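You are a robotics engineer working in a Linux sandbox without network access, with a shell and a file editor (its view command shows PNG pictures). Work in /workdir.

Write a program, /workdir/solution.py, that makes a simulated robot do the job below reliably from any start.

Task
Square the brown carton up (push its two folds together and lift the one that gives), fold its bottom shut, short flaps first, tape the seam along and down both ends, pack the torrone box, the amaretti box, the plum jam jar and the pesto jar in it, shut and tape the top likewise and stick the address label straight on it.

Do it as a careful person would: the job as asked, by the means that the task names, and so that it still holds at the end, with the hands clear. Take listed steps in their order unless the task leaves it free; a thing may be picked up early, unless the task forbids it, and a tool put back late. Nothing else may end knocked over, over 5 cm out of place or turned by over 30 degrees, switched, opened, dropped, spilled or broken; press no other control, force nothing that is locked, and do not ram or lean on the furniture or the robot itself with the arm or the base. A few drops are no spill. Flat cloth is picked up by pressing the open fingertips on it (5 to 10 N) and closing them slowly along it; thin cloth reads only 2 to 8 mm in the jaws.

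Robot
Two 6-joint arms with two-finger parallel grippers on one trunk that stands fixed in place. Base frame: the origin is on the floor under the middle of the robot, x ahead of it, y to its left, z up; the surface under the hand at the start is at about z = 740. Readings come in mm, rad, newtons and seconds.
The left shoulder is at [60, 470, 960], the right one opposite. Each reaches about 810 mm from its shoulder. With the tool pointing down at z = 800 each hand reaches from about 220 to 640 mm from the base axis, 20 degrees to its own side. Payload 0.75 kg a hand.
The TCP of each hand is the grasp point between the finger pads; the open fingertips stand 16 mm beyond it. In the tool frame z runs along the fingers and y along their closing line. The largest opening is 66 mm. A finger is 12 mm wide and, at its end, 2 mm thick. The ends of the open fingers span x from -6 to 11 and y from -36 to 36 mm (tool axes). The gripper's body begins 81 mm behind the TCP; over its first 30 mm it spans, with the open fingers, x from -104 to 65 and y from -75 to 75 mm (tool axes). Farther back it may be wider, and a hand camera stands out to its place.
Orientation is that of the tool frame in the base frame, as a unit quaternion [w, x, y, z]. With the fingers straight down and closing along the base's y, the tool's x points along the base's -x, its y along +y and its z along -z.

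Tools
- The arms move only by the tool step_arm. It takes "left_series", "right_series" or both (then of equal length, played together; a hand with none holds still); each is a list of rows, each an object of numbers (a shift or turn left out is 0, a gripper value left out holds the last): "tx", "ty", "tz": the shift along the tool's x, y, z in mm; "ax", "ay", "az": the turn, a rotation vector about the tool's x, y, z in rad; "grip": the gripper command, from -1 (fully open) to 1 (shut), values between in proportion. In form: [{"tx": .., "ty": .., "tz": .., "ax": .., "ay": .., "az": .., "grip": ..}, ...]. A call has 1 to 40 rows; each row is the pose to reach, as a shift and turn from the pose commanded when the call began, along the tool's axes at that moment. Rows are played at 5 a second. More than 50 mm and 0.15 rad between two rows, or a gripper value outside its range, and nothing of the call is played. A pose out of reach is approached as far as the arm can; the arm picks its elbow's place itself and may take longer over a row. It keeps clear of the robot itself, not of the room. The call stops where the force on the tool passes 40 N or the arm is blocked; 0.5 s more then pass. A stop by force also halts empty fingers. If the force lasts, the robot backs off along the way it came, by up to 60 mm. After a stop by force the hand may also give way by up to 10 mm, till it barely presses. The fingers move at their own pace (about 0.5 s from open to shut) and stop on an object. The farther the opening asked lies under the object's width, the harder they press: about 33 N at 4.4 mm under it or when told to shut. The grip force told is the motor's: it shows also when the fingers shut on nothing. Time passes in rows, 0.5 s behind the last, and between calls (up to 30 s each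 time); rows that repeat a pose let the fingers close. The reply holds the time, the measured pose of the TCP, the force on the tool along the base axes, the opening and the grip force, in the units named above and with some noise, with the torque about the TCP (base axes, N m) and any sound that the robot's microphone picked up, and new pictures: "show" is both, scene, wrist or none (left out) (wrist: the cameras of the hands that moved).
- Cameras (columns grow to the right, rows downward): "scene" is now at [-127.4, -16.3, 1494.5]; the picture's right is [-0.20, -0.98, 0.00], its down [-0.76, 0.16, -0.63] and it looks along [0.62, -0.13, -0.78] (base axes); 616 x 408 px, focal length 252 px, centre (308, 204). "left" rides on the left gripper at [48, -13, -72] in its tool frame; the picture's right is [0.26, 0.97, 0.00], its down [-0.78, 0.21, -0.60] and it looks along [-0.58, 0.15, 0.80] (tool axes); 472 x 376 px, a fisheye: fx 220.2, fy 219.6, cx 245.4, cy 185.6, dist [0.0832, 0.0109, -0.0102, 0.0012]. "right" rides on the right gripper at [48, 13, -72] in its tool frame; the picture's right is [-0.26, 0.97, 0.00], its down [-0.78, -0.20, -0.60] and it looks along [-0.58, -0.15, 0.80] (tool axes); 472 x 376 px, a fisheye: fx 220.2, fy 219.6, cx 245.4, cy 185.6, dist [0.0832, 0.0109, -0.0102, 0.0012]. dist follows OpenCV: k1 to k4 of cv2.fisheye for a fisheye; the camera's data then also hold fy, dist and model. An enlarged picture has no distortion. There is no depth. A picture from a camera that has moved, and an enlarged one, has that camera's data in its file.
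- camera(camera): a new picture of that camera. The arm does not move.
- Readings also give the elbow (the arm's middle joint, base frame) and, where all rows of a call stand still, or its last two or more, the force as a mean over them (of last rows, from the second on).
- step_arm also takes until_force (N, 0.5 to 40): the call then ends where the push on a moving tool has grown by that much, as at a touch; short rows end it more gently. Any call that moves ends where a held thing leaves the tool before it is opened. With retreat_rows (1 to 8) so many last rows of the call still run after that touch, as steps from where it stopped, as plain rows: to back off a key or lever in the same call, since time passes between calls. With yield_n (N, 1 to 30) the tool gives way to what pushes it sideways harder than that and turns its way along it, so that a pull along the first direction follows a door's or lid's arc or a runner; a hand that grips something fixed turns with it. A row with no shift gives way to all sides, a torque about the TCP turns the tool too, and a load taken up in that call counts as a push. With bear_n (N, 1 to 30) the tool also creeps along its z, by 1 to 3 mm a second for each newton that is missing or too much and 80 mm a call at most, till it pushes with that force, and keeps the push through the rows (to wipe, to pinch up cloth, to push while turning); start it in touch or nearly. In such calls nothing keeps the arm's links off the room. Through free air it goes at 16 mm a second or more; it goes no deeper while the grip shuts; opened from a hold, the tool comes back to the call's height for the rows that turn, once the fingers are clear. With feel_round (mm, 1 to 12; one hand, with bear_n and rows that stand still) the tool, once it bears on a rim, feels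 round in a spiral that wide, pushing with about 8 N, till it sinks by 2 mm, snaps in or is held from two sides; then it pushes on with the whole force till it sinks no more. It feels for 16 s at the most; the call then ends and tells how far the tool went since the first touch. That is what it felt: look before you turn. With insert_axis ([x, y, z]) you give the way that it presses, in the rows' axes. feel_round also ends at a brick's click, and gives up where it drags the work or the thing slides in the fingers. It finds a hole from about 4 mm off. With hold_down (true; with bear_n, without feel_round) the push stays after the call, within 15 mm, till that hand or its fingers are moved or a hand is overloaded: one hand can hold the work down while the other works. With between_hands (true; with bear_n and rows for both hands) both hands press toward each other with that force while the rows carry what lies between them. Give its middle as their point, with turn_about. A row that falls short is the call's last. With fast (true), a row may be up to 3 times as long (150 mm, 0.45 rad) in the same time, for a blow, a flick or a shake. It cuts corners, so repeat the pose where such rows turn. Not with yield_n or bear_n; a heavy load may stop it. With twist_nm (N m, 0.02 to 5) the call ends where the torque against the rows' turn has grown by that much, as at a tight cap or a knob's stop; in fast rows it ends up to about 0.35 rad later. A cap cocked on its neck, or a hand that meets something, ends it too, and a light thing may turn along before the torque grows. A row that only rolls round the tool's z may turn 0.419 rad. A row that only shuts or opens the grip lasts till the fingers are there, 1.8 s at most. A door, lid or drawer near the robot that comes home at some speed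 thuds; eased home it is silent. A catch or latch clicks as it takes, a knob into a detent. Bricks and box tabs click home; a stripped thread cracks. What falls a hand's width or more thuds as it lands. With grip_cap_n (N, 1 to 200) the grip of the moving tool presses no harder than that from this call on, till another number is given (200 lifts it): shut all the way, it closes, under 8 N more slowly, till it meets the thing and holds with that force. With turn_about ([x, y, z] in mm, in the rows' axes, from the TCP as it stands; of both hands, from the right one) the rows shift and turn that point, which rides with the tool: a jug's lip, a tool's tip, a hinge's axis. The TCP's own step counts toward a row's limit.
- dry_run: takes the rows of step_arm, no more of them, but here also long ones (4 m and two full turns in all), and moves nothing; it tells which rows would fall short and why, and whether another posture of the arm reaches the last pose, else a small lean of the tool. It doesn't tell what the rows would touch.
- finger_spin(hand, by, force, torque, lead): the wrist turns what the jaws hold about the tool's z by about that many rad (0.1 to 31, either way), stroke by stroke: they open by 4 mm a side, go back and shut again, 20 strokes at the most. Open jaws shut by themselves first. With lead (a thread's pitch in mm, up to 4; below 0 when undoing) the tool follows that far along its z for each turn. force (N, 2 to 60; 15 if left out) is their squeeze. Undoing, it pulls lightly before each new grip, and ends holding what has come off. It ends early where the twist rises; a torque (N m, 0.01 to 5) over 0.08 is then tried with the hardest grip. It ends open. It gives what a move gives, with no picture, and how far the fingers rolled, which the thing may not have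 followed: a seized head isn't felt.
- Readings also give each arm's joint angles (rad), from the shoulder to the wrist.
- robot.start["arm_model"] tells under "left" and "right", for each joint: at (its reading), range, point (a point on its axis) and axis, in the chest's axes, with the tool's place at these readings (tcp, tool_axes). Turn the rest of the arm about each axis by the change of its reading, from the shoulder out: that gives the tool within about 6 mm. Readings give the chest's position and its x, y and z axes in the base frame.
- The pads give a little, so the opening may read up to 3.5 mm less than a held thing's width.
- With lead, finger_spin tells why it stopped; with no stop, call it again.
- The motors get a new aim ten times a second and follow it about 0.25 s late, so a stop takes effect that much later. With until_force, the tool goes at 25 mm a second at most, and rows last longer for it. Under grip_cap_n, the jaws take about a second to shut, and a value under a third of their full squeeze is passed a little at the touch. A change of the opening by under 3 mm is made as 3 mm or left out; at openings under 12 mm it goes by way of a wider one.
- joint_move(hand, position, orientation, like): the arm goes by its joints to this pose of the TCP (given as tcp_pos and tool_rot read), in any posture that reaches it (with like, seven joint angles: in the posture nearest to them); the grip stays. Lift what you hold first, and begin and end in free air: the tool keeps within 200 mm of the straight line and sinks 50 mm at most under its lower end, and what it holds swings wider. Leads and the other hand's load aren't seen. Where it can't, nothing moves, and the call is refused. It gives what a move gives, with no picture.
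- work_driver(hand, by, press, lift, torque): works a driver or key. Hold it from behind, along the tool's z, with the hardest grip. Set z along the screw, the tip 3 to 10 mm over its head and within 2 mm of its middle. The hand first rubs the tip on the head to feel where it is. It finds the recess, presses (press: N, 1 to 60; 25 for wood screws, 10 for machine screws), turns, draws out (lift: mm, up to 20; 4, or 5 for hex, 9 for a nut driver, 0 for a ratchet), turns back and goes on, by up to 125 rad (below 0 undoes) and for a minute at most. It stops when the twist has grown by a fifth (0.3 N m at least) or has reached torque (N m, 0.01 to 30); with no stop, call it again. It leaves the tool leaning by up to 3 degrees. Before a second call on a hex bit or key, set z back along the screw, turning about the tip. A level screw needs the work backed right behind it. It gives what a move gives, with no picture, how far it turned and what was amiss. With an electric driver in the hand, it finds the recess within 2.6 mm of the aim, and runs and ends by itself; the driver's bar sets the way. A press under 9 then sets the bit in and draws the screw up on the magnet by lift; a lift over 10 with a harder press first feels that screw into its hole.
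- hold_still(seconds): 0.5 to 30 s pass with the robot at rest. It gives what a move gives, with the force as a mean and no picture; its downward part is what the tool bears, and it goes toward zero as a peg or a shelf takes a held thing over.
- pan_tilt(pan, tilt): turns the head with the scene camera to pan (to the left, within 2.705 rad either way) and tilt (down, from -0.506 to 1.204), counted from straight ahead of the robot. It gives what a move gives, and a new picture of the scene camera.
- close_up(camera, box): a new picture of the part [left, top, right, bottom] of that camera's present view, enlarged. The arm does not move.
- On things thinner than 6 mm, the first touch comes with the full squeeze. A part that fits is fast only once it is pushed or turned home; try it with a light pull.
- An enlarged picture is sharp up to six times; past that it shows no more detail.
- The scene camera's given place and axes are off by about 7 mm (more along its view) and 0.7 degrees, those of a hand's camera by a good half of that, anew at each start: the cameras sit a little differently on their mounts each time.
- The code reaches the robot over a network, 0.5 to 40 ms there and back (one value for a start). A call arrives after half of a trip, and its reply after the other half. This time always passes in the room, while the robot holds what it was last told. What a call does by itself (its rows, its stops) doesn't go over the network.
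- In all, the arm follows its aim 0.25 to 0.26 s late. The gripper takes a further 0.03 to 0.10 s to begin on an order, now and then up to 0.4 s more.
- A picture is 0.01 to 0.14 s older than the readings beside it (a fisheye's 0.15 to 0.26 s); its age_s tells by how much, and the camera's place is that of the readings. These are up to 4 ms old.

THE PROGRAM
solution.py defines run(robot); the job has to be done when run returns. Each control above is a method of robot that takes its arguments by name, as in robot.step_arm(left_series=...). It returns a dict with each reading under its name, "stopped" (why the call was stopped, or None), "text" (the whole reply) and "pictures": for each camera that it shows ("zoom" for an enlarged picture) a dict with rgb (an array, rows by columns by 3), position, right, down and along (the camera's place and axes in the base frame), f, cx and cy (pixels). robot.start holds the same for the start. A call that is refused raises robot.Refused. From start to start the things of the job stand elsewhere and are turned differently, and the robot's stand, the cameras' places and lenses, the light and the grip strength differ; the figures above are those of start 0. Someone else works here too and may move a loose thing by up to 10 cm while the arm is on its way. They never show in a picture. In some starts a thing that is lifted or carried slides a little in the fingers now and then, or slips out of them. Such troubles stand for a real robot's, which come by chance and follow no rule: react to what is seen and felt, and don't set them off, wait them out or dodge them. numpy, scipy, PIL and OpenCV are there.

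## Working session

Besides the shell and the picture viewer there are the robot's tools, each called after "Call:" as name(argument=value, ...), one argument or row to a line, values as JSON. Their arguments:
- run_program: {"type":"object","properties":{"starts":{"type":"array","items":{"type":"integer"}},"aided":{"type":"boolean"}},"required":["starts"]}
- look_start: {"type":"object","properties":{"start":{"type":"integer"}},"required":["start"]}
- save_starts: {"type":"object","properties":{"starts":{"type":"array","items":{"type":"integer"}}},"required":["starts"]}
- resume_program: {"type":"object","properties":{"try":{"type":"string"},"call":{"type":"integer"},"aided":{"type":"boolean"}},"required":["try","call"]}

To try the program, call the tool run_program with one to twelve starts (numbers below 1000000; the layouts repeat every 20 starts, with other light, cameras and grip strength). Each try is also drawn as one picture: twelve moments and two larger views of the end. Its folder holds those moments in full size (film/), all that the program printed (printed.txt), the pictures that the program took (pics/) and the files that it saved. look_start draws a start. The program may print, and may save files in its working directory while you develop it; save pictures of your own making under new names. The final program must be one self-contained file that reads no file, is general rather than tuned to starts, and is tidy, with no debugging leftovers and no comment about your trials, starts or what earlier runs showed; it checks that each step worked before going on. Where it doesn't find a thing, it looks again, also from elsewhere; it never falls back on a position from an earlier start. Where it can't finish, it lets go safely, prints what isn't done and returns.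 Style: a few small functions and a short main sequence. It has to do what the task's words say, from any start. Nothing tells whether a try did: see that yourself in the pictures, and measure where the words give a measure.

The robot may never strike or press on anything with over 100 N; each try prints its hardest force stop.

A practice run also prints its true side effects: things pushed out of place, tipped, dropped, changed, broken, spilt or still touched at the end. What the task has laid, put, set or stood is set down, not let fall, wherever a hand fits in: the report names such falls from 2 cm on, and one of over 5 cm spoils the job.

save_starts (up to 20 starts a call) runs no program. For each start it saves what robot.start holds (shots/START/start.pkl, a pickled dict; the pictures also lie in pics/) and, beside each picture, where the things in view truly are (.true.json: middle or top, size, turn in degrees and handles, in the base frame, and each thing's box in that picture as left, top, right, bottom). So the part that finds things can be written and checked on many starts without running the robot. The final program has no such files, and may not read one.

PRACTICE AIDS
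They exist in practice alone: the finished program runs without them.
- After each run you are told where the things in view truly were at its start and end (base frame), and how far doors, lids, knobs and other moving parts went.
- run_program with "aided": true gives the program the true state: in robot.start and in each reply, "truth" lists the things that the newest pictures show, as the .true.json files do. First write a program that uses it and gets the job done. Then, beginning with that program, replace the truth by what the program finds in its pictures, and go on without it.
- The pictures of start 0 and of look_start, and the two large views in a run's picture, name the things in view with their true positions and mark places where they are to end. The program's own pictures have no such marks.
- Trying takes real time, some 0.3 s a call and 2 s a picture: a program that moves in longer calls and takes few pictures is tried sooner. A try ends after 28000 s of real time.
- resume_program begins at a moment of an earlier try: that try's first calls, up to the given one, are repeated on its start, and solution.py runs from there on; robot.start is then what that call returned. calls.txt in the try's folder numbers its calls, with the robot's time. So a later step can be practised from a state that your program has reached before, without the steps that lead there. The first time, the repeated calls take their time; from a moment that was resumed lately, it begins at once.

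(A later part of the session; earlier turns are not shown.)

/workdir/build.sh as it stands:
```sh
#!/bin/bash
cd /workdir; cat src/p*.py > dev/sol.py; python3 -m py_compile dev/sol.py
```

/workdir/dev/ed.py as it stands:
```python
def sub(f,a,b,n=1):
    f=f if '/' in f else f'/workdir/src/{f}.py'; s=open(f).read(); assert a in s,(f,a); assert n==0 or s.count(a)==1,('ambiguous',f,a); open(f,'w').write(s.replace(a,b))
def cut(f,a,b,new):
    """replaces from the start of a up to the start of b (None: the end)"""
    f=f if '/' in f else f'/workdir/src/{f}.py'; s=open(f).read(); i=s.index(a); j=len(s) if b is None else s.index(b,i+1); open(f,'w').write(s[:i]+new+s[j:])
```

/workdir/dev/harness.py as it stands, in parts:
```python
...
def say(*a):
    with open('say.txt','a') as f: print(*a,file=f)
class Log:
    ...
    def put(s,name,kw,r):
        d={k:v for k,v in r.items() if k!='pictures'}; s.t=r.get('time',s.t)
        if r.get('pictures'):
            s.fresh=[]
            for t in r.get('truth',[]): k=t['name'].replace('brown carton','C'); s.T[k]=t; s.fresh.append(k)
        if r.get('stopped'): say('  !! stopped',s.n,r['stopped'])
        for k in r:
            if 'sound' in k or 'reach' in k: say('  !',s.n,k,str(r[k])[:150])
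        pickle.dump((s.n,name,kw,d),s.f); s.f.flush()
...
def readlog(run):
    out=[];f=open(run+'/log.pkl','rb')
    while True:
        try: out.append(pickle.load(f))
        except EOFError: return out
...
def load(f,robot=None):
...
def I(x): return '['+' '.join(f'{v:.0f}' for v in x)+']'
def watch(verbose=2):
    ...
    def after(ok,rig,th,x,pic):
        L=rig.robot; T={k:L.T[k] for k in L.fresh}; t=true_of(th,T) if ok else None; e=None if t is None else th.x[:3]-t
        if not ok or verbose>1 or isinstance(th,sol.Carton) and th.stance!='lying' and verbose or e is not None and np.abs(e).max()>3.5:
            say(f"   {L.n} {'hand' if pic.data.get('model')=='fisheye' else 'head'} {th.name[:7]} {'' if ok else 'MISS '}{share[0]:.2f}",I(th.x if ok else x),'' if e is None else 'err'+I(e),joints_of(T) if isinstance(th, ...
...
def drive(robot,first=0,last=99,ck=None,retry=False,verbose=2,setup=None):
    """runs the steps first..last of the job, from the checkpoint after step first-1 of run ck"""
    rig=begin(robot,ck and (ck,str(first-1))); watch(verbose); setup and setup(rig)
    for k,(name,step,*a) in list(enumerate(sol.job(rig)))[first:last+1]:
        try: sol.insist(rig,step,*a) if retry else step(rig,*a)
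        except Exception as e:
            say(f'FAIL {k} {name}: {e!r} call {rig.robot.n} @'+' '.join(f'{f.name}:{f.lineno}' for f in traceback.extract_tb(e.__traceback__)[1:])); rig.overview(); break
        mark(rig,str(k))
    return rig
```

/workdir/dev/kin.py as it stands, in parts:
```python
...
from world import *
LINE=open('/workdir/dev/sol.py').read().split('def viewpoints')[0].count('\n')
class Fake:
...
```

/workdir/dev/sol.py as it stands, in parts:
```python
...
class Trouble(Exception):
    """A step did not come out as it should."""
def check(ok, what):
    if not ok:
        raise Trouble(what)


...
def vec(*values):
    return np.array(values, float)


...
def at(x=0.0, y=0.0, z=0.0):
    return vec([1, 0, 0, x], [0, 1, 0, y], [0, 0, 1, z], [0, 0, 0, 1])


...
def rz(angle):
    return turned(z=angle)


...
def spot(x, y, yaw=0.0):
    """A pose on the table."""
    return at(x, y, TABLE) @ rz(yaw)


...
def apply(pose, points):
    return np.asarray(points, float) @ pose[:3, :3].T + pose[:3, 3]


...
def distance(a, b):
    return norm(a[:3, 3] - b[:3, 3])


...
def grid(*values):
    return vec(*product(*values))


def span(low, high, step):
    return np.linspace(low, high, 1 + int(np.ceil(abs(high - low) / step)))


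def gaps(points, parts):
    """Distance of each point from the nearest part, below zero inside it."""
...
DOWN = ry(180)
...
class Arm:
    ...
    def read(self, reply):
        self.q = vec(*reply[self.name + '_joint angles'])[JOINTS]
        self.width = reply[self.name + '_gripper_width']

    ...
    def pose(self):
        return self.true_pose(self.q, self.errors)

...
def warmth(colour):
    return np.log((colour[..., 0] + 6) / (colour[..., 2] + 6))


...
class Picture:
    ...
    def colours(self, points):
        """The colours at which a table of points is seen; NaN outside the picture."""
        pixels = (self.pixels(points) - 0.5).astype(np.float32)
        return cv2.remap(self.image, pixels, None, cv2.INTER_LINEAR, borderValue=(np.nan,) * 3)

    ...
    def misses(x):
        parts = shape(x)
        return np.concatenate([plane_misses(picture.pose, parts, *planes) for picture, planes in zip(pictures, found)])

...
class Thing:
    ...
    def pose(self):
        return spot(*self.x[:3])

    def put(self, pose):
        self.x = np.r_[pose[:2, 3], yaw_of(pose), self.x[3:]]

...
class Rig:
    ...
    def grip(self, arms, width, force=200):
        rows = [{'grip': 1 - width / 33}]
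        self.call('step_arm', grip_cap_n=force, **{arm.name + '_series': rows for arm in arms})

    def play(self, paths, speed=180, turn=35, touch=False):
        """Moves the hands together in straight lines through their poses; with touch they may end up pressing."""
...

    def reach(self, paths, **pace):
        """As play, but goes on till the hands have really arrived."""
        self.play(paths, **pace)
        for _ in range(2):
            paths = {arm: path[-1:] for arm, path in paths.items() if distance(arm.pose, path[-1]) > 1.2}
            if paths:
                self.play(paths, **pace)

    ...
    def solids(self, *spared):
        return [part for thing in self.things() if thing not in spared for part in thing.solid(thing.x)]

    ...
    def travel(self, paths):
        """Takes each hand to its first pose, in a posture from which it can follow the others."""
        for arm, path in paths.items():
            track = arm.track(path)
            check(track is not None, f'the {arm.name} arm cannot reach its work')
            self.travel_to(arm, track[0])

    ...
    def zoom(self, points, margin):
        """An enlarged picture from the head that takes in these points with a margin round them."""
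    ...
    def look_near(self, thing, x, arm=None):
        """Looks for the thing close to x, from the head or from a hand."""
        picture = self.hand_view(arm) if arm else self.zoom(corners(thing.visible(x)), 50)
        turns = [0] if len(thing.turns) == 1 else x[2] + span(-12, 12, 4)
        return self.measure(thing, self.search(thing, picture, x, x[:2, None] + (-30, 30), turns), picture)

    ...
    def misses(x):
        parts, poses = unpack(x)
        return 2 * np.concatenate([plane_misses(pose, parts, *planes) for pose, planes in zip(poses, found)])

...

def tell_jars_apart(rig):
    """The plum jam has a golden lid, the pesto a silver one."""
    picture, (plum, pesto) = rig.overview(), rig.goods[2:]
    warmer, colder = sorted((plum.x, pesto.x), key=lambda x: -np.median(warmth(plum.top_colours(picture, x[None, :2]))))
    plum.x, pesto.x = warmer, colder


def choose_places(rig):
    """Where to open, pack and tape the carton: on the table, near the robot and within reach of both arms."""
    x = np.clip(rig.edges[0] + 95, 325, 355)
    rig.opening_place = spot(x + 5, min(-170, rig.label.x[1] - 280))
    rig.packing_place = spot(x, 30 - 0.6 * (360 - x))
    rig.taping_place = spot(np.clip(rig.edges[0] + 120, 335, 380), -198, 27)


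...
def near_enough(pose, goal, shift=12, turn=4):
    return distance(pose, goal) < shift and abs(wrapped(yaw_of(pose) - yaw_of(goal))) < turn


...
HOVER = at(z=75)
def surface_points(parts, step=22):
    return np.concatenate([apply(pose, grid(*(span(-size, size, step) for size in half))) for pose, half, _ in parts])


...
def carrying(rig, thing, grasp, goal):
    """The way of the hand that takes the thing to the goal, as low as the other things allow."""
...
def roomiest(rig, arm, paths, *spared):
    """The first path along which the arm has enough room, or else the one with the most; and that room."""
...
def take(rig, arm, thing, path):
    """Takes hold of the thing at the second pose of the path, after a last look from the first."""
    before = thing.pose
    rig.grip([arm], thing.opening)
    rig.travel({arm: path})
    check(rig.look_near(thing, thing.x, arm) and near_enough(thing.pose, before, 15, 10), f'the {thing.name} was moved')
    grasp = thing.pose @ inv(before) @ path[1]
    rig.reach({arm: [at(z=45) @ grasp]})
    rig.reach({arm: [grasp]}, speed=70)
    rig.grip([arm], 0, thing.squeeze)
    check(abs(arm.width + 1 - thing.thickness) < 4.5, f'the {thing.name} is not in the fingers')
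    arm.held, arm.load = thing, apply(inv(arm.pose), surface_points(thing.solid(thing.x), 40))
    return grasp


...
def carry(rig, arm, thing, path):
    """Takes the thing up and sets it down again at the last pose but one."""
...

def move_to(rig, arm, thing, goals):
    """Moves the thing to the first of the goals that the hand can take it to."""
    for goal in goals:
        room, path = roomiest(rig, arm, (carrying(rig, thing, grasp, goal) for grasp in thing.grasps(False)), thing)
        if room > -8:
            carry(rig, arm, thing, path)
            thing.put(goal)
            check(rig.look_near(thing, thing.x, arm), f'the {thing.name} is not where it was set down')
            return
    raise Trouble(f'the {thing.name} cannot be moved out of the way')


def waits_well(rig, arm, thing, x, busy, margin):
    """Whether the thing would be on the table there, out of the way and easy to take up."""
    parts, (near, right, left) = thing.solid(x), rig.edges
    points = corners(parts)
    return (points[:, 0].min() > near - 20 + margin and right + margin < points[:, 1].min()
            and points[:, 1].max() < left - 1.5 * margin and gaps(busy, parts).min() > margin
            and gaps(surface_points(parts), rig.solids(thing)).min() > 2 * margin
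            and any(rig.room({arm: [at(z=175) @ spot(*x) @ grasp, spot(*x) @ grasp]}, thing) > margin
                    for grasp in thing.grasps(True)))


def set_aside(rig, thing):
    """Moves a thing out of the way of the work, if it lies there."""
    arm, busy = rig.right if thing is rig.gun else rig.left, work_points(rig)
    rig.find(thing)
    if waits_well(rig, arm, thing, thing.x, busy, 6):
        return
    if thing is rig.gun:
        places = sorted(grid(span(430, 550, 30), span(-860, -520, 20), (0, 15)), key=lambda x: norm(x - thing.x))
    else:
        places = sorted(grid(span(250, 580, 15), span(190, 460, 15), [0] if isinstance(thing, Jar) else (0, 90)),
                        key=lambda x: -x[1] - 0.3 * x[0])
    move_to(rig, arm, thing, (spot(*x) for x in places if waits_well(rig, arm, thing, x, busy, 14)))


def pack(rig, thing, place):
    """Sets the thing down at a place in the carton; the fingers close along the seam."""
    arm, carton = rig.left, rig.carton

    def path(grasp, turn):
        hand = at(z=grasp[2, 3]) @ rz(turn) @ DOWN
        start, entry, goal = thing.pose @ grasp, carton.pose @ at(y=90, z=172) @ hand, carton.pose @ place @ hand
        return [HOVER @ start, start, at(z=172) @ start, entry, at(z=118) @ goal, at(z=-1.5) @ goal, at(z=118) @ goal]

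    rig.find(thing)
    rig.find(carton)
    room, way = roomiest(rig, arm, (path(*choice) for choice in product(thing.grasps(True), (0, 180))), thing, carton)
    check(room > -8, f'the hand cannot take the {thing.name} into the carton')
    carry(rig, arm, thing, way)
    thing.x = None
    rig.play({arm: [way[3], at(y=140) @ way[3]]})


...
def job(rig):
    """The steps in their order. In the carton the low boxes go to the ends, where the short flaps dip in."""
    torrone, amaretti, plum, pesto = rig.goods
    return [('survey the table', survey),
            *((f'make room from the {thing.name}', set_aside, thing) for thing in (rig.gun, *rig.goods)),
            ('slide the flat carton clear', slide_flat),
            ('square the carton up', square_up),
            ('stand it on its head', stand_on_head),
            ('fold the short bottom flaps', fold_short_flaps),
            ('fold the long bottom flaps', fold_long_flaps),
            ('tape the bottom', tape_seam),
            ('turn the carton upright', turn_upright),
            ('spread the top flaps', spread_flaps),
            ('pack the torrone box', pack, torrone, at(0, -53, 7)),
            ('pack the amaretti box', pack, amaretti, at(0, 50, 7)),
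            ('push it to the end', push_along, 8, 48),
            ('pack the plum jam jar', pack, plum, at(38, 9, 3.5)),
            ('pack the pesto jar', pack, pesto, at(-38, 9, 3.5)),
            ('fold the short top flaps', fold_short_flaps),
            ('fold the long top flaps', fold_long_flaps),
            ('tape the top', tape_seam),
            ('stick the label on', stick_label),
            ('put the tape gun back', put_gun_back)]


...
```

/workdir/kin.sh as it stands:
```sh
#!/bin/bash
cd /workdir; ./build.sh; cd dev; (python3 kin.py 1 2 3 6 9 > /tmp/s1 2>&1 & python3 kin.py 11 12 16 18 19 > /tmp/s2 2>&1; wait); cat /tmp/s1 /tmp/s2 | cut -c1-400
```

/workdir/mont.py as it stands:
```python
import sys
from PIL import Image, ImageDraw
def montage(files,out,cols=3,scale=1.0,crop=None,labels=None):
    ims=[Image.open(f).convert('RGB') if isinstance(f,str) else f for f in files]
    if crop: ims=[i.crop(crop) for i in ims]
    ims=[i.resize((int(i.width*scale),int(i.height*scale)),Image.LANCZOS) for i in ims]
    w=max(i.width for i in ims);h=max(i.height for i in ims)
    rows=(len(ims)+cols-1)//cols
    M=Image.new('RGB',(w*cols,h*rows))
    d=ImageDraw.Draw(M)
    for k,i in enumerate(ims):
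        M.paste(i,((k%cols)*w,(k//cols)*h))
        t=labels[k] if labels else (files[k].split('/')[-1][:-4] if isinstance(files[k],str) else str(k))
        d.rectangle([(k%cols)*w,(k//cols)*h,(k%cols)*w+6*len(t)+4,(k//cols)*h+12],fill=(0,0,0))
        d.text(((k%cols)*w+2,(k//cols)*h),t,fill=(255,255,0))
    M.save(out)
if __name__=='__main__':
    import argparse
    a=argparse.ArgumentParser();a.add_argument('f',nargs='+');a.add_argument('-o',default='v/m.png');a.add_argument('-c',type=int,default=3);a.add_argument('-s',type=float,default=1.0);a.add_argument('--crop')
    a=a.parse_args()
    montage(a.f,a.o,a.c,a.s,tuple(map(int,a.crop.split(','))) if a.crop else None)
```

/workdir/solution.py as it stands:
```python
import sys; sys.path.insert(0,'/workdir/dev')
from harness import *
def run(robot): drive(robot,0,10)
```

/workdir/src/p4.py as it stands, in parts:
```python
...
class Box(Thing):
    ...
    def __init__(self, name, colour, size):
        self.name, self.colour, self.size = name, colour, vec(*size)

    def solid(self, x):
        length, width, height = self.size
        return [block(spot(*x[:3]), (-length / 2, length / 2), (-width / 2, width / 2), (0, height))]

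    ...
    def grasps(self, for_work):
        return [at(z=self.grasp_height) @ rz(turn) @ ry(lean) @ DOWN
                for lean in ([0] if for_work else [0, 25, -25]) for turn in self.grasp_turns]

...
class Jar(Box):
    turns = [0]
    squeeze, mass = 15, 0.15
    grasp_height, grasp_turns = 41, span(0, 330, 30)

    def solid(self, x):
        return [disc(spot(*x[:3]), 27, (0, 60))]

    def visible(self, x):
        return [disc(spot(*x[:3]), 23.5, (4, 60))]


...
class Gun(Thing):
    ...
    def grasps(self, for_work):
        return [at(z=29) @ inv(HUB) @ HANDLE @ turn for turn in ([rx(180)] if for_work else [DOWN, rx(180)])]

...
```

View /workdir/v/a.png

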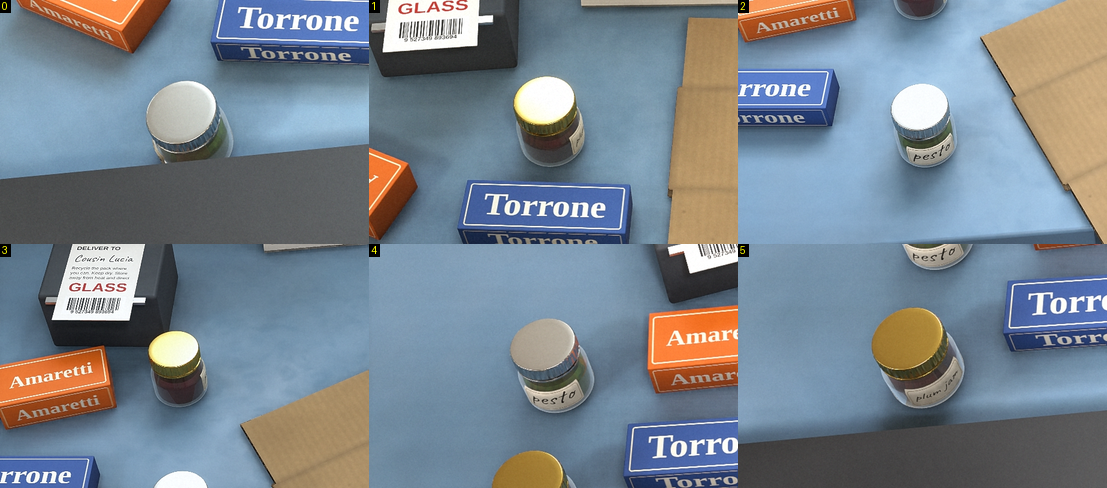

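```bash
cd /workdir; cat > /tmp/e.py <<'E'
import sys; sys.path.insert(0,'/workdir/dev')
from ed import *
cut('p6','def tell_jars_apart','def choose_places','''def tell_jars_apart(rig):
    """The plum jam has a golden lid, the pesto a silver one; the rim shows it even where the top glares."""
    def rim_warmth(x):
        rim = apply(spot(*x), [apply(rz(turn), (22, 0, 54)) for turn in span(0, 350, 10)])
        return np.nanmean(warmth(rig.zoom(rim, 50).colours(rim[None])))

    plum, pesto = rig.goods[2:]
    pesto.x, plum.x = sorted((plum.x, pesto.x), key=rim_warmth)


''')
sub('p4','''        self.name, self.colour, self.size = name, colour, vec(*size)
''','''        self.name, self.colour, self.size = name, colour, vec(*size)
''')
sub('p4','''    squeeze, mass = 15, 0.15
''','''    squeeze, thickness, mass = 15, 50, 0.15
''')
cut('p8','def move_to','def waits_well','''def move_to(rig, arm, thing, goals):
    """Moves the thing to the first of the goals that the hand can take it to."""
    for goal in goals:
        room, path = roomiest(rig, arm, (carrying(rig, thing, grasp, goal) for grasp in thing.grasps(False)), thing)
        if room > -5:
            carry(rig, arm, thing, path)
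            thing.put(goal)
            check(rig.look_near(thing, thing.x, arm), f'the {thing.name} is not where it was set down')
            return
    raise Trouble(f'the {thing.name} cannot be moved out of the way')


def grasping_room(rig, arm, thing, pose):
    return roomiest(rig, arm, ([HOVER @ pose @ grasp, pose @ grasp] for grasp in thing.grasps(False)), thing)[0]


def draw_out(rig, arm, thing):
    """Where there is no room for the fingers beside a thing, slides it clear with the fingertips on its top."""
    def clear(goal):
        parts = thing.solid(np.r_[goal[:2, 3], thing.x[2]])
        return gaps(surface_points(parts), rig.solids(thing)).min() > 6 and grasping_room(rig, arm, thing, goal) > 14

    def path(turn):
        tips = at(z=thing.size[2]) @ rz(turn) @ DOWN
        start, end = thing.pose @ tips, goal @ tips
        return [HOVER @ start, at(z=10) @ start, at(z=-3) @ start, at(z=-3) @ end, HOVER @ end]

    if grasping_room(rig, arm, thing, thing.pose) > 4:
        return
    goals = (thing.pose @ rz(turn) @ at(y=shift) @ rz(-turn) for shift in (35, 50, 70) for turn in (0, 180, 45, 135, -45, -135))
    goal = next(filter(clear, goals), None)
    check(goal is not None, f'there is no room for the fingers beside the {thing.name}')
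    rig.grip([arm], 0.3 * thing.size[0])
    way = roomiest(rig, arm, map(path, (90, -90)), thing)[1]
    rig.travel({arm: way})
    rig.reach({arm: way[1:2]})
    rig.play({arm: way[2:4]}, speed=30, touch=True)
    rig.play({arm: way[4:]})
    thing.put(goal)
    check(rig.look_near(thing, thing.x, arm), f'the {thing.name} did not slide along')


''')
sub('p8','''    else:
        places = sorted(grid(span(250''','''    else:
        draw_out(rig, arm, thing)
        places = sorted(grid(span(250''')
sub('p8','''def pack(rig''','''def make_room(rig):
    for thing in (rig.gun, *sorted(rig.goods, key=lambda thing: (isinstance(thing, Jar), thing.x[0]))):
        set_aside(rig, thing)


def pack(rig''')
sub('p9','''            *((f'make room from the {thing.name}', set_aside, thing) for thing in (rig.gun, *rig.goods)),
''','''            ('make room to work', make_room),
''')
E
python3 /tmp/e.py; cat dev/kin.py dev/world.py; time ./kin.sh
```

```text
"""python3 dev/kin.py LAYOUT.. : plays the job on a purely kinematic robot, and tells clearances and failures"""
from world import *
LINE=open('/workdir/dev/sol.py').read().split('def viewpoints')[0].count('\n')
class Fake:
    class Refused(Exception): pass
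    def __init__(s,n):
        s.start=pickle.load(open(f'/workdir/shots/{n}/start.pkl','rb')); s.arm={h:Arm(h,s.start) for h in('left','right')}; s.t=0; s.n=0; s.near={}
    def reply(s):
        r={'stopped':None,'time':s.t}; s.n+=1
        for h,a in s.arm.items(): r.update({h+'_joint angles':np.insert(a.q,2,0),h+'_gripper_width':a.width})
        return r
    def watch(s,h):
        rig=s.rig; a=getattr(rig,h); a.q=s.arm[h].q; a.width=s.arm[h].width; P,t=a.body(a.q); o=rig.other(a); o.q=s.arm[o.name].q
        for name,parts in [('trunk',[TRUNK]),('table',[TABLE_TOP]),('arm',o.parts())]+[(th.name[:6],th.solid(th.x)) for th in rig.things() if th is not rig.carton]:
            k=h[0]+':'+name; s.near[k]=min(s.near.get(k,(1e9,0)),((gaps(P,parts)-t).min(),next((f.lineno for f in traceback.extract_stack()[::-1] if f.filename.endswith('sol.py') and f.lineno>LINE),0)))
    def step_arm(s,**k):
        R={h:k[h+'_series'] for h in s.arm if h+'_series' in k}; n=len(next(iter(R.values()))); assert n<=40 and all(len(r)==n for r in R.values())
        base={h:s.arm[h].tcp(s.arm[h].command) for h in R}; last={h:np.zeros(6) for h in R}
        for i in range(n):
            for h in R:
                a=s.arm[h]; r=R[h][i]; a.mass,a.load=getattr(s.rig,h).mass,getattr(s.rig,h).load; l=last[h]
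                v=last[h]=vec(*[r.get(x,0) for x in('tx','ty','tz','ax','ay','az')]); assert norm((v-l)[:3])<=50 and norm(difference(turned(*np.degrees(v[3:])),turned(*np.degrees(l[3:])))[1])<=8.59,('row too long',v-l)
                if 'grip' in r: a.width=33*(1-r['grip']); a.width=s.grab(h) if a.width<1 else a.width; continue
                q=a.joints_for(base[h]@at(*v[:3])@turned(*np.degrees(v[3:]))@TIP,a.command); assert q is not None,'out of reach'
                d=np.clip((q-a.command)/.004,-1,1); a.command=q; a.q=q-a.lead(q,d*.8)
            if i%3==0 or i==n-1: [s.watch(h) for h in R]
        s.t+=n/5+.7; return s.reply()
    def grab(s,h):
        p=s.arm[h].pose[:3,3]
        for th in (s.rig.gun,*s.rig.goods):
            if th.x is not None and gaps(p[None],th.solid(th.x))[0]<0: return th.thickness-1
        return 0
    def joint_move(s,hand,position,orientation,like):
        a=s.arm[hand]; a.command=vec(*like)[JOINTS]; a.q=a.command-a.lead(a.command,0); s.t+=2.5; s.watch(hand); return s.reply()
    def hold_still(s,seconds): s.t+=seconds; return s.reply()
Rig.find=lambda s,t:0; Rig.look_near=lambda *a:True; sol.measure_gun=lambda rig:0
for name in ('check_tape','check_label','check_packed'): setattr(sol,name,lambda *a:0)
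def lenient(ok,what):
    if not any(w in what for w in('give','do not hold')): check(ok,what)
sol.check=lenient
for n in map(int,sys.argv[1:]):
    F=Fake(n); rig=F.rig=world(n,F); rig.gun_home=rig.gun.pose; choose_places(rig); rig.rest(); t0=time.time(); out=[]
    for k,(name,step,*a) in enumerate(job(rig)[1:],1):
        F.near={}; t=F.t
        try: step(rig,*a)
        except (Trouble,AssertionError) as e: out.append(f'FAIL {k} {name}: {e} @'+' '.join(f'{f.name}:{f.lineno}' for f in traceback.extract_tb(e.__traceback__)[1:-1])); break
        own=a[0].name[:6] if a and isinstance(a[0],Thing) else 'tape g' if 'tape' in name else 'label' if 'label' in name else ''
        low=' '.join(f'{c}={v:.0f}@{l}' for c,(v,l) in F.near.items() if (v<-10 and 'tape' not in name if 'table' in c else v<8) and c[2:]!=own)
        if low: out.append(f'[{k} {low}]')
        if k==5 and 'V' in os.environ: out.append(str([th.x[:3].round().astype(int).tolist() for th in (rig.gun,*rig.goods)]).replace(' ',''))
    print(n,f'sim {F.t:.0f}s {F.n} calls cpu {time.time()-t0:.0f}s',' '.join(out),flush=True)
"""a rig with the true layout of a surveyed start, for offline checks"""
import sys; sys.path[:0]=['/workdir/dev']
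from harness import *
from sol import *
def world(n,robot=None):
    if robot is None: robot=type('R',(),{'start':pickle.load(open(f'/workdir/shots/{n}/start.pkl','rb'))})
    rig=Rig(robot); W=pickle.load(open('/workdir/state/worlds.pkl','rb'))[n]
    for th,x in zip((rig.carton,rig.leaflet,rig.gun,rig.label,*rig.goods),W['x']): th.x=x.copy()
    rig.edges=W['edges']; return rig
if __name__=='__main__':
    W={}
    for n in (1,2,3,6,9,11,12,16,18,19):
        F=sorted(glob.glob(f'/workdir/runs/056_start{n}/shots/*.pkl')); S=[shot(f) for f in F[:2]+F[28:]]; rig=S[-1]['rig'] if len(S)>2 else S[1]['rig']
        new=Rig(type('R',(),{'start':pickle.load(open(f'/workdir/shots/{n}/start.pkl','rb'))})); new.arms=new.left,new.right=rig.arms
        ov=S[2 if len(S)>2 else 1]['pic']; new.overview=lambda:ov; new.turn_head=lambda *a:0; new.zoom=lambda P,m:ov
        ths=(new.carton,new.leaflet,new.gun,new.label,*new.goods)
        for th in ths: new.find(th)
        W[n]={'x':[th.x for th in ths],'edges':table_edges(new)}; print(n,np.array(W[n]['edges']),[th.x[:3].round().astype(int).tolist() for th in ths[1:4]])
    pickle.dump(W,open('/workdir/state/worlds.pkl','wb'))
1 sim 859s 417 calls cpu 8s [1 l:torron=-3@1292 l:plum j=-3@1292 l:pesto =-3@1292]
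2 sim 921s 468 calls cpu 10s [1 r:tape g=-7@1300 l:trunk=8@1291 l:torron=-4@1292 l:amaret=-5@1292 l:plum j=-6@1292 l:pesto =-2@1292] [9 l:trunk=5@1211]
3 sim 909s 458 calls cpu 9s [1 r:tape g=-1@1292 l:label=0@1291 l:torron=-1@1292 l:amaret=-1@1292 l:plum j=-4@1292 l:pesto =-3@1292] [9 l:trunk=5@1211]
6 sim 913s 460 calls cpu 9s [1 r:tape g=-1@1292 l:torron=-5@1292 l:amaret=-4@1292 l:plum j=-3@1292 l:pesto =-4@1292] [9 l:trunk=5@1211]
9 sim 919s 466 calls cpu 9s [1 r:tape g=-1@1292 l:torron=-5@1292 l:amaret=-5@1292 l:plum j=-3@1292 l:pesto =-3@1292] [9 l:trunk=5@1211]
11 sim 924s 468 calls cpu 10s [1 r:tape g=-0@1292 l:label=2@1308 l:torron=-1@1292 l:amaret=-2@1292 l:plum j=-2@1292 l:pesto =-4@1292] [9 l:trunk=5@1211] [18 l:trunk=-1@1554]
12 sim 905s 458 calls cpu 9s [1 r:tape g=-0@1292 l:torron=-5@1292 l:amaret=-1@1292 l:plum j=-3@1292 l:pesto =-3@1292]
16 sim 908s 459 calls cpu 9s [1 r:tape g=-1@1292 l:torron=-4@1292 l:amaret=-5@1292 l:plum j=-2@1292 l:pesto =-2@1292] [9 l:trunk=5@1211]
18 sim 916s 464 calls cpu 10s [1 r:tape g=-2@1292 l:label=8@1291 l:torron=-5@1292 l:amaret=-5@1292 l:plum j=-3@1292 l:pesto =-3@1292]
19 sim 921s 463 calls cpu 9s [1 r:tape g=-1@1292 l:torron=-4@1292 l:amaret=-2@1353 l:plum j=-4@1292 l:pesto =-3@1292] [9 l:trunk=5@1211]
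real	0m46.423s
user	1m31.011s
sys	0m0.585s
```

```bash
cd /workdir
cat > go.sh <<'E'
#!/bin/bash
# go.sh 'args of drive' : builds and sets the dev wrapper
cd /workdir; ./build.sh; printf "import sys; sys.path.insert(0,'/workdir/dev')\nfrom harness import *\ndef run(robot): drive(robot,$1)\n" > solution.py
E
cat > says.sh <<'E'
#!/bin/bash
# says.sh [run number] : logs of the newest (or given) run
cd /workdir/runs; N=${1:-$(ls | sort | tail -1 | cut -c1-3)}; for d in ${N}_*; do echo "# $d"; cut -c1-${2:-230} $d/say.txt; done
E
chmod +x go.sh says.sh; ./go.sh '0,7,verbose=1'
```

```text
(no output)
```

Call:
run_program(
  starts=[6,18,19],
  aided=true,
)

```text
start 6: the program ran to its end; ended at 176 s after 186 calls; force stops 0; side effects: none; picture: runs/058_start6/film.png
truly, at the start (base frame, mm): brown carton middle [372.0, -134.0, 742.0], turned -99.0 degrees; torrone box middle [318.0, 86.0, 755.0], turned -98.0 degrees; brown carton inside top [323.0, -126.0, 823.0], turned -99.0 degrees; amaretti box middle [368.0, 254.0, 758.0], turned 61.0 degrees; plum jam jar middle [399.0, 83.0, 770.0], turned -1.0 degrees; pesto jar middle [232.0, 165.0, 770.0], turned -177.0 degrees; address label middle [506.0, 173.0, 815.0], turned -90.0 degrees; brown carton left wall middle [377.0, -99.0, 748.0], turned to 2.0 degrees (shut 90.0, open 0.0); brown carton left bottom flap middle [286.0, -85.0, 748.0], turned to 0.0 degrees (shut 90.0, open 0.0); brown carton front bottom flap middle [277.0, -119.0, 742.0], turned to 0.0 degrees (shut 90.0, open 0.0); brown carton left top flap middle [469.0, -113.0, 748.0], turned to 0.0 degrees (shut 90.0, open 0.0); label feeder middle [532.0, 173.0, 777.0], turned -90.0 degrees; brown carton front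 top flap middle [467.0, -148.0, 742.0], turned to 0.0 degrees (shut 90.0, open 0.0); brown carton back wall middle [348.0, -292.0, 751.0], turned to 178.0 degrees (shut 90.0, open 0.0); brown carton back bottom flap middle [253.0, -277.0, 751.0], turned to 0.0 degrees (shut 90.0, open 0.0); brown carton back top flap middle [443.0, -306.0, 751.0], turned to 0.0 degrees (shut 90.0, open 0.0)
truly, at the end (base frame, mm): brown carton middle [372.0, -134.0, 742.0], turned -99.0 degrees; torrone box middle [589.0, 442.0, 755.0], turned 180.0 degrees; brown carton inside top [323.0, -126.0, 823.0], turned -99.0 degrees; amaretti box middle [438.0, 442.0, 758.0], turned -1.0 degrees; plum jam jar middle [399.0, 83.0, 770.0], turned -1.0 degrees; pesto jar middle [318.0, 443.0, 770.0], turned -171.0 degrees; address label middle [506.0, 173.0, 815.0], turned -90.0 degrees; red tape gun middle [468.0, -557.0, 769.0], turned 15.0 degrees; label feeder middle [532.0, 173.0, 777.0], turned -90.0 degrees; brown carton left wall middle [377.0, -99.0, 748.0], turned to 2.0 degrees (shut 90.0, open 0.0); brown carton left bottom flap middle [286.0, -85.0, 748.0], turned to 0.0 degrees (shut 90.0, open 0.0); brown carton left top flap middle [469.0, -113.0, 748.0], turned to 0.0 degrees (shut 90.0, open 0.0); brown carton front bottom flap middle [277.0, -119.0, 742.0], turned to 0.0 degrees (shut 90.0, open 0.0); brown carton right top flap middle [434.0, -340.0, 745.0], turned to -0.0 degrees (shut 90.0, open 0.0); brown carton front top flap middle [467.0, -148.0, 742.0], turned to 0.0 degrees (shut 90.0, open 0.0); brown carton right wall middle [342.0, -327.0, 745.0], turned to 2.0 degrees (shut 90.0, open 0.0)
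truly, parts that move: brown carton left wall turns from 90 (shut) to 0 (open) degrees: 2 at the start, 2 to 2 on the way, 2 at the end; brown carton left bottom flap turns from 90 (shut) to 0 (open) degrees: 0 at the start, 0 to 0 on the way, 0 at the end; brown carton front bottom flap turns from 90 (shut) to 0 (open) degrees: 0 at the start, 0 to 0 on the way, 0 at the end; brown carton left top flap turns from 90 (shut) to 0 (open) degrees: 0 at the start, 0 to 0 on the way, 0 at the end; brown carton front top flap turns from 90 (shut) to 0 (open) degrees: 0 at the start, 0 to 0 on the way, 0 at the end; brown carton back wall turns from 90 (shut) to 0 (open) degrees: 178 at the start, 178 to 178 on the way, 178 at the end; brown carton back bottom flap turns from 90 (shut) to 0 (open) degrees: 0 at the start, 0 to 0 on the way, 0 at the end; brown carton back top flap turns from 90 (shut) to 0 (open) degrees: 0 at the start, 0 to 0 on the way, 0 at the end

start 18: the program ran to its end; ended at 167 s after 174 calls; force stops 0; side effects: none; picture: runs/058_start18/film.png
truly, at the start (base frame, mm): brown carton middle [390.0, -112.0, 742.0], turned -67.0 degrees; torrone box middle [409.0, 245.0, 755.0], turned -95.0 degrees; brown carton inside top [345.0, -131.0, 823.0], turned -67.0 degrees; amaretti box middle [524.0, 227.0, 758.0], turned -80.0 degrees; plum jam jar middle [527.0, 104.0, 770.0], turned 20.0 degrees; pesto jar middle [354.0, 94.0, 770.0], turned -74.0 degrees; address label middle [615.0, 177.0, 815.0], turned -96.0 degrees; brown carton left bottom flap middle [292.0, -116.0, 748.0], turned to 0.0 degrees (shut 90.0, open 0.0); brown carton front bottom flap middle [302.0, -149.0, 742.0], turned to 0.0 degrees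 (shut 90.0, open 0.0); brown carton left wall middle [377.0, -79.0, 748.0], turned to 2.0 degrees (shut 90.0, open 0.0); label feeder middle [641.0, 175.0, 777.0], turned -96.0 degrees; brown carton left top flap middle [462.0, -43.0, 748.0], turned to 0.0 degrees (shut 90.0, open 0.0); brown carton front top flap middle [479.0, -74.0, 742.0], turned to 0.0 degrees (shut 90.0, open 0.0); brown carton back bottom flap middle [364.0, -297.0, 751.0], turned to 0.0 degrees (shut 90.0, open 0.0); brown carton back wall middle [453.0, -259.0, 751.0], turned to 178.0 degrees (shut 90.0, open 0.0); brown carton back top flap middle [542.0, -221.0, 751.0], turned to 0.0 degrees (shut 90.0, open 0.0)
truly, at the end (base frame, mm): brown carton middle [390.0, -112.0, 742.0], turned -67.0 degrees; torrone box middle [579.0, 462.0, 755.0], turned 180.0 degrees; brown carton inside top [345.0, -131.0, 823.0], turned -67.0 degrees; amaretti box middle [456.0, 458.0, 758.0], turned 91.0 degrees; plum jam jar middle [527.0, 104.0, 770.0], turned 20.0 degrees; pesto jar middle [354.0, 94.0, 770.0], turned -74.0 degrees; address label middle [615.0, 177.0, 815.0], turned -96.0 degrees; red tape gun middle [523.0, -553.0, 769.0], turned 15.0 degrees; brown carton left top flap middle [462.0, -43.0, 748.0], turned to 0.0 degrees (shut 90.0, open 0.0); brown carton left wall middle [377.0, -79.0, 748.0], turned to 2.0 degrees (shut 90.0, open 0.0); brown carton front top flap middle [479.0, -74.0, 742.0], turned to 0.0 degrees (shut 90.0, open 0.0); brown carton left bottom flap middle [292.0, -116.0, 748.0], turned to 0.0 degrees (shut 90.0, open 0.0); brown carton front bottom flap middle [302.0, -149.0, 742.0], turned to 0.0 degrees (shut 90.0, open 0.0); brown carton right bottom flap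 middle [382.0, -327.0, 745.0], turned to -0.0 degrees (shut 90.0, open 0.0); brown carton right wall middle [467.0, -292.0, 745.0], turned to 2.0 degrees (shut 90.0, open 0.0); label feeder middle [641.0, 175.0, 777.0], turned -96.0 degrees
truly, parts that move: brown carton left bottom flap turns from 90 (shut) to 0 (open) degrees: 0 at the start, 0 to 0 on the way, 0 at the end; brown carton front bottom flap turns from 90 (shut) to 0 (open) degrees: 0 at the start, 0 to 0 on the way, 0 at the end; brown carton left wall turns from 90 (shut) to 0 (open) degrees: 2 at the start, 2 to 2 on the way, 2 at the end; brown carton left top flap turns from 90 (shut) to 0 (open) degrees: 0 at the start, 0 to 0 on the way, 0 at the end; brown carton front top flap turns from 90 (shut) to 0 (open) degrees: 0 at the start, 0 to 0 on the way, 0 at the end; brown carton back bottom flap turns from 90 (shut) to 0 (open) degrees: 0 at the start, 0 to 0 on the way, 0 at the end; brown carton back wall turns from 90 (shut) to 0 (open) degrees: 178 at the start, 178 to 178 on the way, 178 at the end; brown carton back top flap turns from 90 (shut) to 0 (open) degrees: 0 at the start, 0 to 0 on the way, 0 at the end

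start 19: the program ran to its end; ended at 124 s after 140 calls; force stops 1, the hardest at 40 N; side effects: gift nougat is still touched; picture: runs/058_start19/film.png
truly, at the start (base frame, mm): brown carton middle [386.0, -151.0, 742.0], turned -124.0 degrees; torrone box middle [296.0, 94.0, 755.0], turned -91.0 degrees; brown carton inside top [345.0, -124.0, 823.0], turned -124.0 degrees; amaretti box middle [393.0, 90.0, 758.0], turned -89.0 degrees; plum jam jar middle [262.0, 219.0, 770.0], turned -55.0 degrees; pesto jar middle [380.0, 220.0, 770.0], turned -88.0 degrees; address label middle [490.0, 82.0, 815.0], turned -77.0 degrees; brown carton left wall middle [405.0, -122.0, 748.0], turned to 2.0 degrees (shut 90.0, open 0.0); brown carton left top flap middle [482.0, -174.0, 748.0], turned to 0.0 degrees (shut 90.0, open 0.0); brown carton front top flap middle [466.0, -205.0, 742.0], turned to 0.0 degrees (shut 90.0, open 0.0); brown carton back wall middle [297.0, -284.0, 751.0], turned to 178.0 degrees (shut 90.0, open 0.0); brown carton left bottom flap middle [329.0, -71.0, 748.0], turned to 0.0 degrees (shut 90.0, open 0.0); brown carton front bottom flap middle [306.0, -98.0, 742.0], turned to 0.0 degrees (shut 90.0, open 0.0); brown carton back top flap middle [377.0, -338.0, 751.0], turned to 0.0 degrees (shut 90.0, open 0.0); brown carton back bottom flap middle [217.0, -231.0, 751.0], turned to 0.0 degrees (shut 90.0, open 0.0); label feeder middle [515.0, 88.0, 777.0], turned -77.0 degrees
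truly, at the end (base frame, mm): brown carton middle [386.0, -151.0, 742.0], turned -124.0 degrees; torrone box middle [248.0, 17.0, 755.0], turned -91.0 degrees; brown carton inside top [345.0, -124.0, 823.0], turned -124.0 degrees; amaretti box middle [393.0, 90.0, 758.0], turned -89.0 degrees; plum jam jar middle [262.0, 219.0, 770.0], turned -55.0 degrees; pesto jar middle [380.0, 220.0, 770.0], turned -88.0 degrees; address label middle [490.0, 82.0, 815.0], turned -77.0 degrees; red tape gun middle [430.0, -601.0, 769.0], turned 14.0 degrees; brown carton left bottom flap middle [329.0, -71.0, 748.0], turned to 0.0 degrees (shut 90.0, open 0.0); brown carton front bottom flap middle [306.0, -98.0, 742.0], turned to 0.0 degrees (shut 90.0, open 0.0); label feeder middle [515.0, 88.0, 777.0], turned -77.0 degrees; brown carton left wall middle [405.0, -122.0, 748.0], turned to 2.0 degrees (shut 90.0, open 0.0); brown carton right top flap middle [354.0, -365.0, 745.0], turned to -0.0 degrees (shut 90.0, open 0.0); brown carton back top flap middle [377.0, -338.0, 751.0], turned to 0.0 degrees (shut 90.0, open 0.0); brown carton left top flap middle [482.0, -174.0, 748.0], turned to 0.0 degrees (shut 90.0, open 0.0); brown carton back bottom flap middle [217.0, -231.0, 751.0], turned to 0.0 degrees (shut 90.0, open 0.0)
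truly, parts that move: brown carton left wall turns from 90 (shut) to 0 (open) degrees: 2 at the start, 2 to 2 on the way, 2 at the end; brown carton left top flap turns from 90 (shut) to 0 (open) degrees: 0 at the start, 0 to 0 on the way, 0 at the end; brown carton front top flap turns from 90 (shut) to 0 (open) degrees: 0 at the start, 0 to 0 on the way, 0 at the end; brown carton back wall turns from 90 (shut) to 0 (open) degrees: 178 at the start, 178 to 178 on the way, 178 at the end; brown carton left bottom flap turns from 90 (shut) to 0 (open) degrees: 0 at the start, 0 to 0 on the way, 0 at the end; brown carton front bottom flap turns from 90 (shut) to 0 (open) degrees: 0 at the start, 0 to 0 on the way, 0 at the end; brown carton back top flap turns from 90 (shut) to 0 (open) degrees: 0 at the start, 0 to 0 on the way, 0 at the end; brown carton back bottom flap turns from 90 (shut) to 0 (open) degrees: 0 at the start, 0 to 0 on the way, 0 at the end
```

```bash
cd /workdir; ./says.sh
```

```text
# 058_start18
   5 head carton 0.64 [393 -121 23 2 0 0 -0 -0] err[3 -9 0] k178
   91 head carton 0.88 [395 -114 23 2 0 0 -0 -0] err[5 -2 -0] k178
   96 head label 0.96 [621 177 -6] err[6 0 0] 
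   98 head torrone 0.88 [414 247 85] err[5 2 -0] 
   100 head amarett 0.91 [530 227 -80] err[6 0 0] 
   102 head plum ja 0.74 [359 95 -17] err[-168 -9 0] 
   104 head pesto j 0.54 [532 103 31] err[178 9 0] 
== 0 call 108 t 101 real 102
   112 hand tape gu 0.68 [529 -430 -1] err[-6 1 1] 
   130 hand tape gu 0.81 [571 -537 14] err[14 -2 -1] 
   131 head torrone 1.00 [414 247 85] err[5 2 -0] 
   134 hand torrone 0.91 [413 238 85] err[4 -7 0] 
   150 hand torrone 0.97 [585 460 -1] err[6 -2 -1] 
   151 head amarett 0.92 [530 227 -80] err[6 0 -0] 
   154 hand amarett 0.76 [528 221 -81] err[4 -6 -1] 
   170 head pesto j 0.74 [359 95 -19] err[5 1 0] 
FAIL 1 make room to work: Trouble('the pesto jar was moved') call 173 @make_room:1387 set_aside:1382 move_to:1322 carry:1305 take:1288 check:24
# 058_start19
   5 head carton 0.95 [390 -158 -34 2 -0 0 -0 -0] err[4 -7 0] k178
   96 head tape gu 0.78 [399 -522 0] err[3 4 -1] 
   98 head label 0.96 [493 89 13] err[3 7 0] 
   100 head torrone 0.96 [298 99 -91] err[2 5 -0] 
   102 head amarett 1.00 [395 96 -89] err[2 6 0] 
   104 head plum ja 0.51 [381 226 4] err[119 7 0] 
   106 head pesto j 0.56 [262 225 2] err[-118 5 0] 
== 0 call 110 t 100 real 105
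   111 head tape gu 0.78 [399 -522 0] err[3 4 -1] 
   114 hand tape gu 1.00 [392 -521 2] err[-3 5 1] 
   130 hand tape gu 0.95 [474 -578 15] err[10 6 1] 
   131 head torrone 0.94 [298 99 -91] err[2 5 -0] 
  !! stopped 139 stopped in row 1 (left hand): the force on the tool passed its limit at 40 N (the readings are from after the stop); the commanded pose is now the measured one
FAIL 1 make room to work: Trouble('a move was stopped (stopped in row 1 (left hand): the force on the tool passed its limit at 40 N (the readings are from after the stop); the commanded pose is now the measured one)') call 139 @ma
# 058_start6
   5 head carton 0.63 [383 -129 -9 2 0 0 -0 -0] err[11 5 0] k178
   92 head carton 0.96 [367 -133 -9 2 0 0 -0 -0] err[-5 1 0] k178
   95 head tape gu 0.75 [474 -485 6] err[-5 1 -1] 
   97 head label 0.96 [502 176 -0] err[-4 3 -0] 
   99 head torrone 1.00 [313 88 82] err[-5 2 0] 
   101 head amarett 1.00 [363 258 61] err[-5 4 -0] 
   103 head plum ja 0.80 [227 168 -3] err[-172 85 0] 
   105 head pesto j 0.82 [392 84 0] err[160 -81 0] 
== 0 call 109 t 101 real 104
   110 head tape gu 0.78 [474 -485 6] err[-5 1 -1] 
   113 hand tape gu 0.82 [468 -486 7] err[-11 0 0] 
   129 head torrone 1.00 [312 88 82] err[-6 2 0] 
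   132 hand torrone 1.00 [313 84 83] err[-5 -2 1] 
   145 hand torrone 0.64 [581 442 3] err[-8 0 3] 
   146 head amarett 1.00 [363 258 61] err[-5 4 -0] 
   149 hand amarett 0.79 [360 256 61] err[-8 2 0] 
   165 hand amarett 0.75 [431 444 -0] err[-7 2 1] 
   166 head pesto j 0.82 [227 168 3] err[-5 3 0] 
   169 hand pesto j 0.65 [225 167 -5] err[-7 2 0] 
   182 head plum ja 0.81 [392 84 25] err[-7 1 0] 
   185 hand plum ja 0.71 [392 81 5] err[-7 -2 0] 
FAIL 1 make room to work: Trouble('the plum jam jar was moved') call 185 @make_room:1387 set_aside:1382 move_to:1322 carry:1305 take:1288 check:24
```

```bash
cd /workdir; cat > dev/calls.py <<'E'
"""calls.py RUN FROM TO [arms] : believed fingertip places, forces and widths after each call"""
import sys; sys.path.insert(0,'/workdir/dev')
from harness import *
from sol import *
run=glob.glob('/workdir/runs/'+sys.argv[1])[0]; a,b=int(sys.argv[2]),int(sys.argv[3]); which=sys.argv[4] if len(sys.argv)>4 else 'lr'
rig=load(sorted(glob.glob(run+'/shots/*.pkl'))[-1])['rig']
for n,name,kw,d in readlog(run):
    if a<=n<=b:
        out=f"{n} {name[:6]}"
        if 'left_joint angles' in d:
            for arm in rig.arms:
                if arm.name[0] in which and (arm.name+'_series' in kw or kw.get('hand')==arm.name or name=='hold_still'):
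                    arm.read(d); out+=f" {arm.name[0]}{len(kw.get(arm.name+'_series',[]))}{I(arm.pose[:3,3])} F{I(d[arm.name+'_wrist_force'])} w{arm.width:.0f}"
        print(out,'STOP' if d.get('stopped') else '',d.get('sound','') or '')
E
python3 dev/calls.py 058_start19 131 140; grep FAIL runs/058_start19/say.txt | cut -c200-; python3 mont.py $(ls runs/058_start19/pics/*.png | tail -2) -c 2 -s 1.1 -o v/a.png
```

```text
131 close_  
132 step_a l1[394 479 1024] F[1 -1 0] w66  
133 joint_ l0[298 97 835] F[-3 4 1] w66  
134 camera  
135 step_a l1[296 94 801] F[1 -1 1] w66  
136 step_a l1[297 94 803] F[-0 0 -3] w66  
137 step_a l4[297 93 768] F[-2 2 18] w66  
138 step_a l1[298 92 768] F[-3 6 31] w66  
139 step_a l1[299 90 769] F[2 -3 4] w66 STOP 
140 camera  
he measured one)') call 139 @make_room:1387 set_aside:1382 move_to:1322 carry:1305 take:1291 reach:767 play:759 check:24
```

View /workdir/v/a.png

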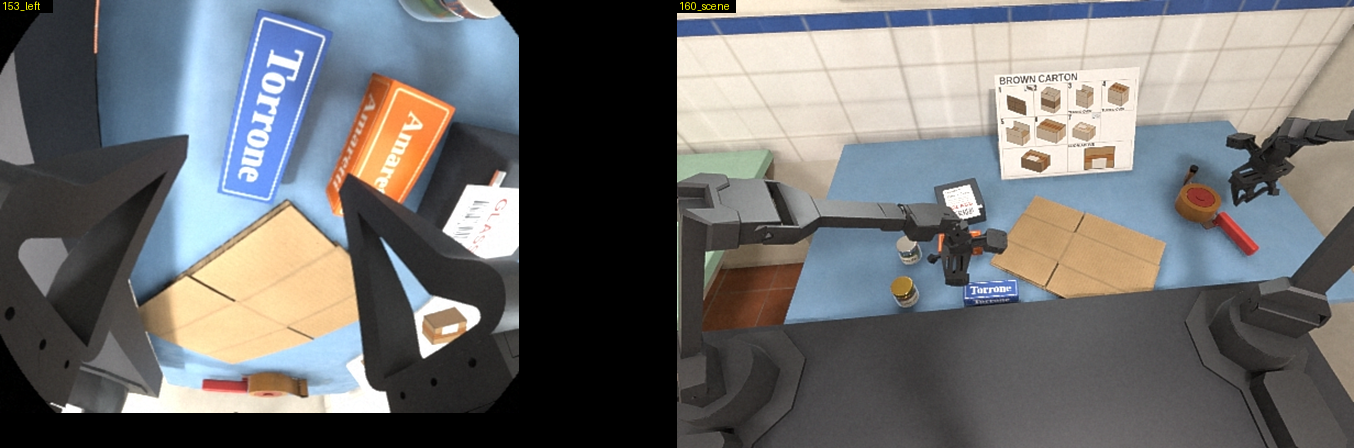

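```bash
cd /workdir; cat > /tmp/e.py <<'E'
import sys; sys.path.insert(0,'/workdir/dev')
from ed import *
sub('p4','''    turns = [0]
''','''    spread, turns = vec(30, 30, 1e-3), [0]
''')
sub('p5','''            paths = {arm: path[-1:] for arm, path in paths.items() if distance(arm.pose, path[-1]) > 1.2}
''','''            misses = {arm: distance(arm.pose, path[-1]) for arm, path in paths.items()}
            check(max(misses.values(), default=0) < slack, 'a hand is held up')
            paths = {arm: path[-1:] for arm, path in paths.items() if misses[arm] > 1.2}
''')
sub('p5','def reach(self, paths, **pace):','def reach(self, paths, slack=12, **pace):')
sub('p8','''    check(rig.look_near(thing, thing.x, arm) and near_enough(thing.pose, before, 15, 10), f'the {thing.name} was moved')
    grasp = thing.pose @ inv(before) @ path[1]
    rig.reach({arm: [at(z=45) @ grasp]})
    rig.reach({arm: [grasp]}, speed=70)
''','''    for height, slack in ((35, 12), (0, 6.5)):
        check(rig.look_near(thing, thing.x, arm) and near_enough(thing.pose, before, 15, 10),
              f'the {thing.name} was moved')
        grasp = thing.pose @ inv(before) @ path[1]
        rig.reach({arm: [at(z=height) @ grasp]}, slack, speed=70)
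''')
sub('p8','after a last look from the first.','looking again on the way down from the first.')
E
python3 /tmp/e.py; ./go.sh '0,7,verbose=1,retry=True'; python3 - <<'E'
import re
s=open('/workdir/dev/harness.py').read()
s=s.replace("np.abs(e).max()>3.5","np.abs(e-(0 if th is rig.carton else getattr(rig,'gauge',0))).max()>(7 if verbose else 99)")
s=s.replace("        if not ok or verbose>1","        if th is rig.carton and th.stance=='lying' and e is not None and th.x[3]<5: rig.gauge=e\n        if not ok or verbose>1")
s=s.replace("f'FAIL {k} {name}: {e!r} call","f'FAIL {k} {repr(e)[:90]} call")
s=s.replace("r['stopped'])\n","r['stopped'][:70])\n")
open('/workdir/dev/harness.py','w').write(s)
E
```

```text
(no output)
```

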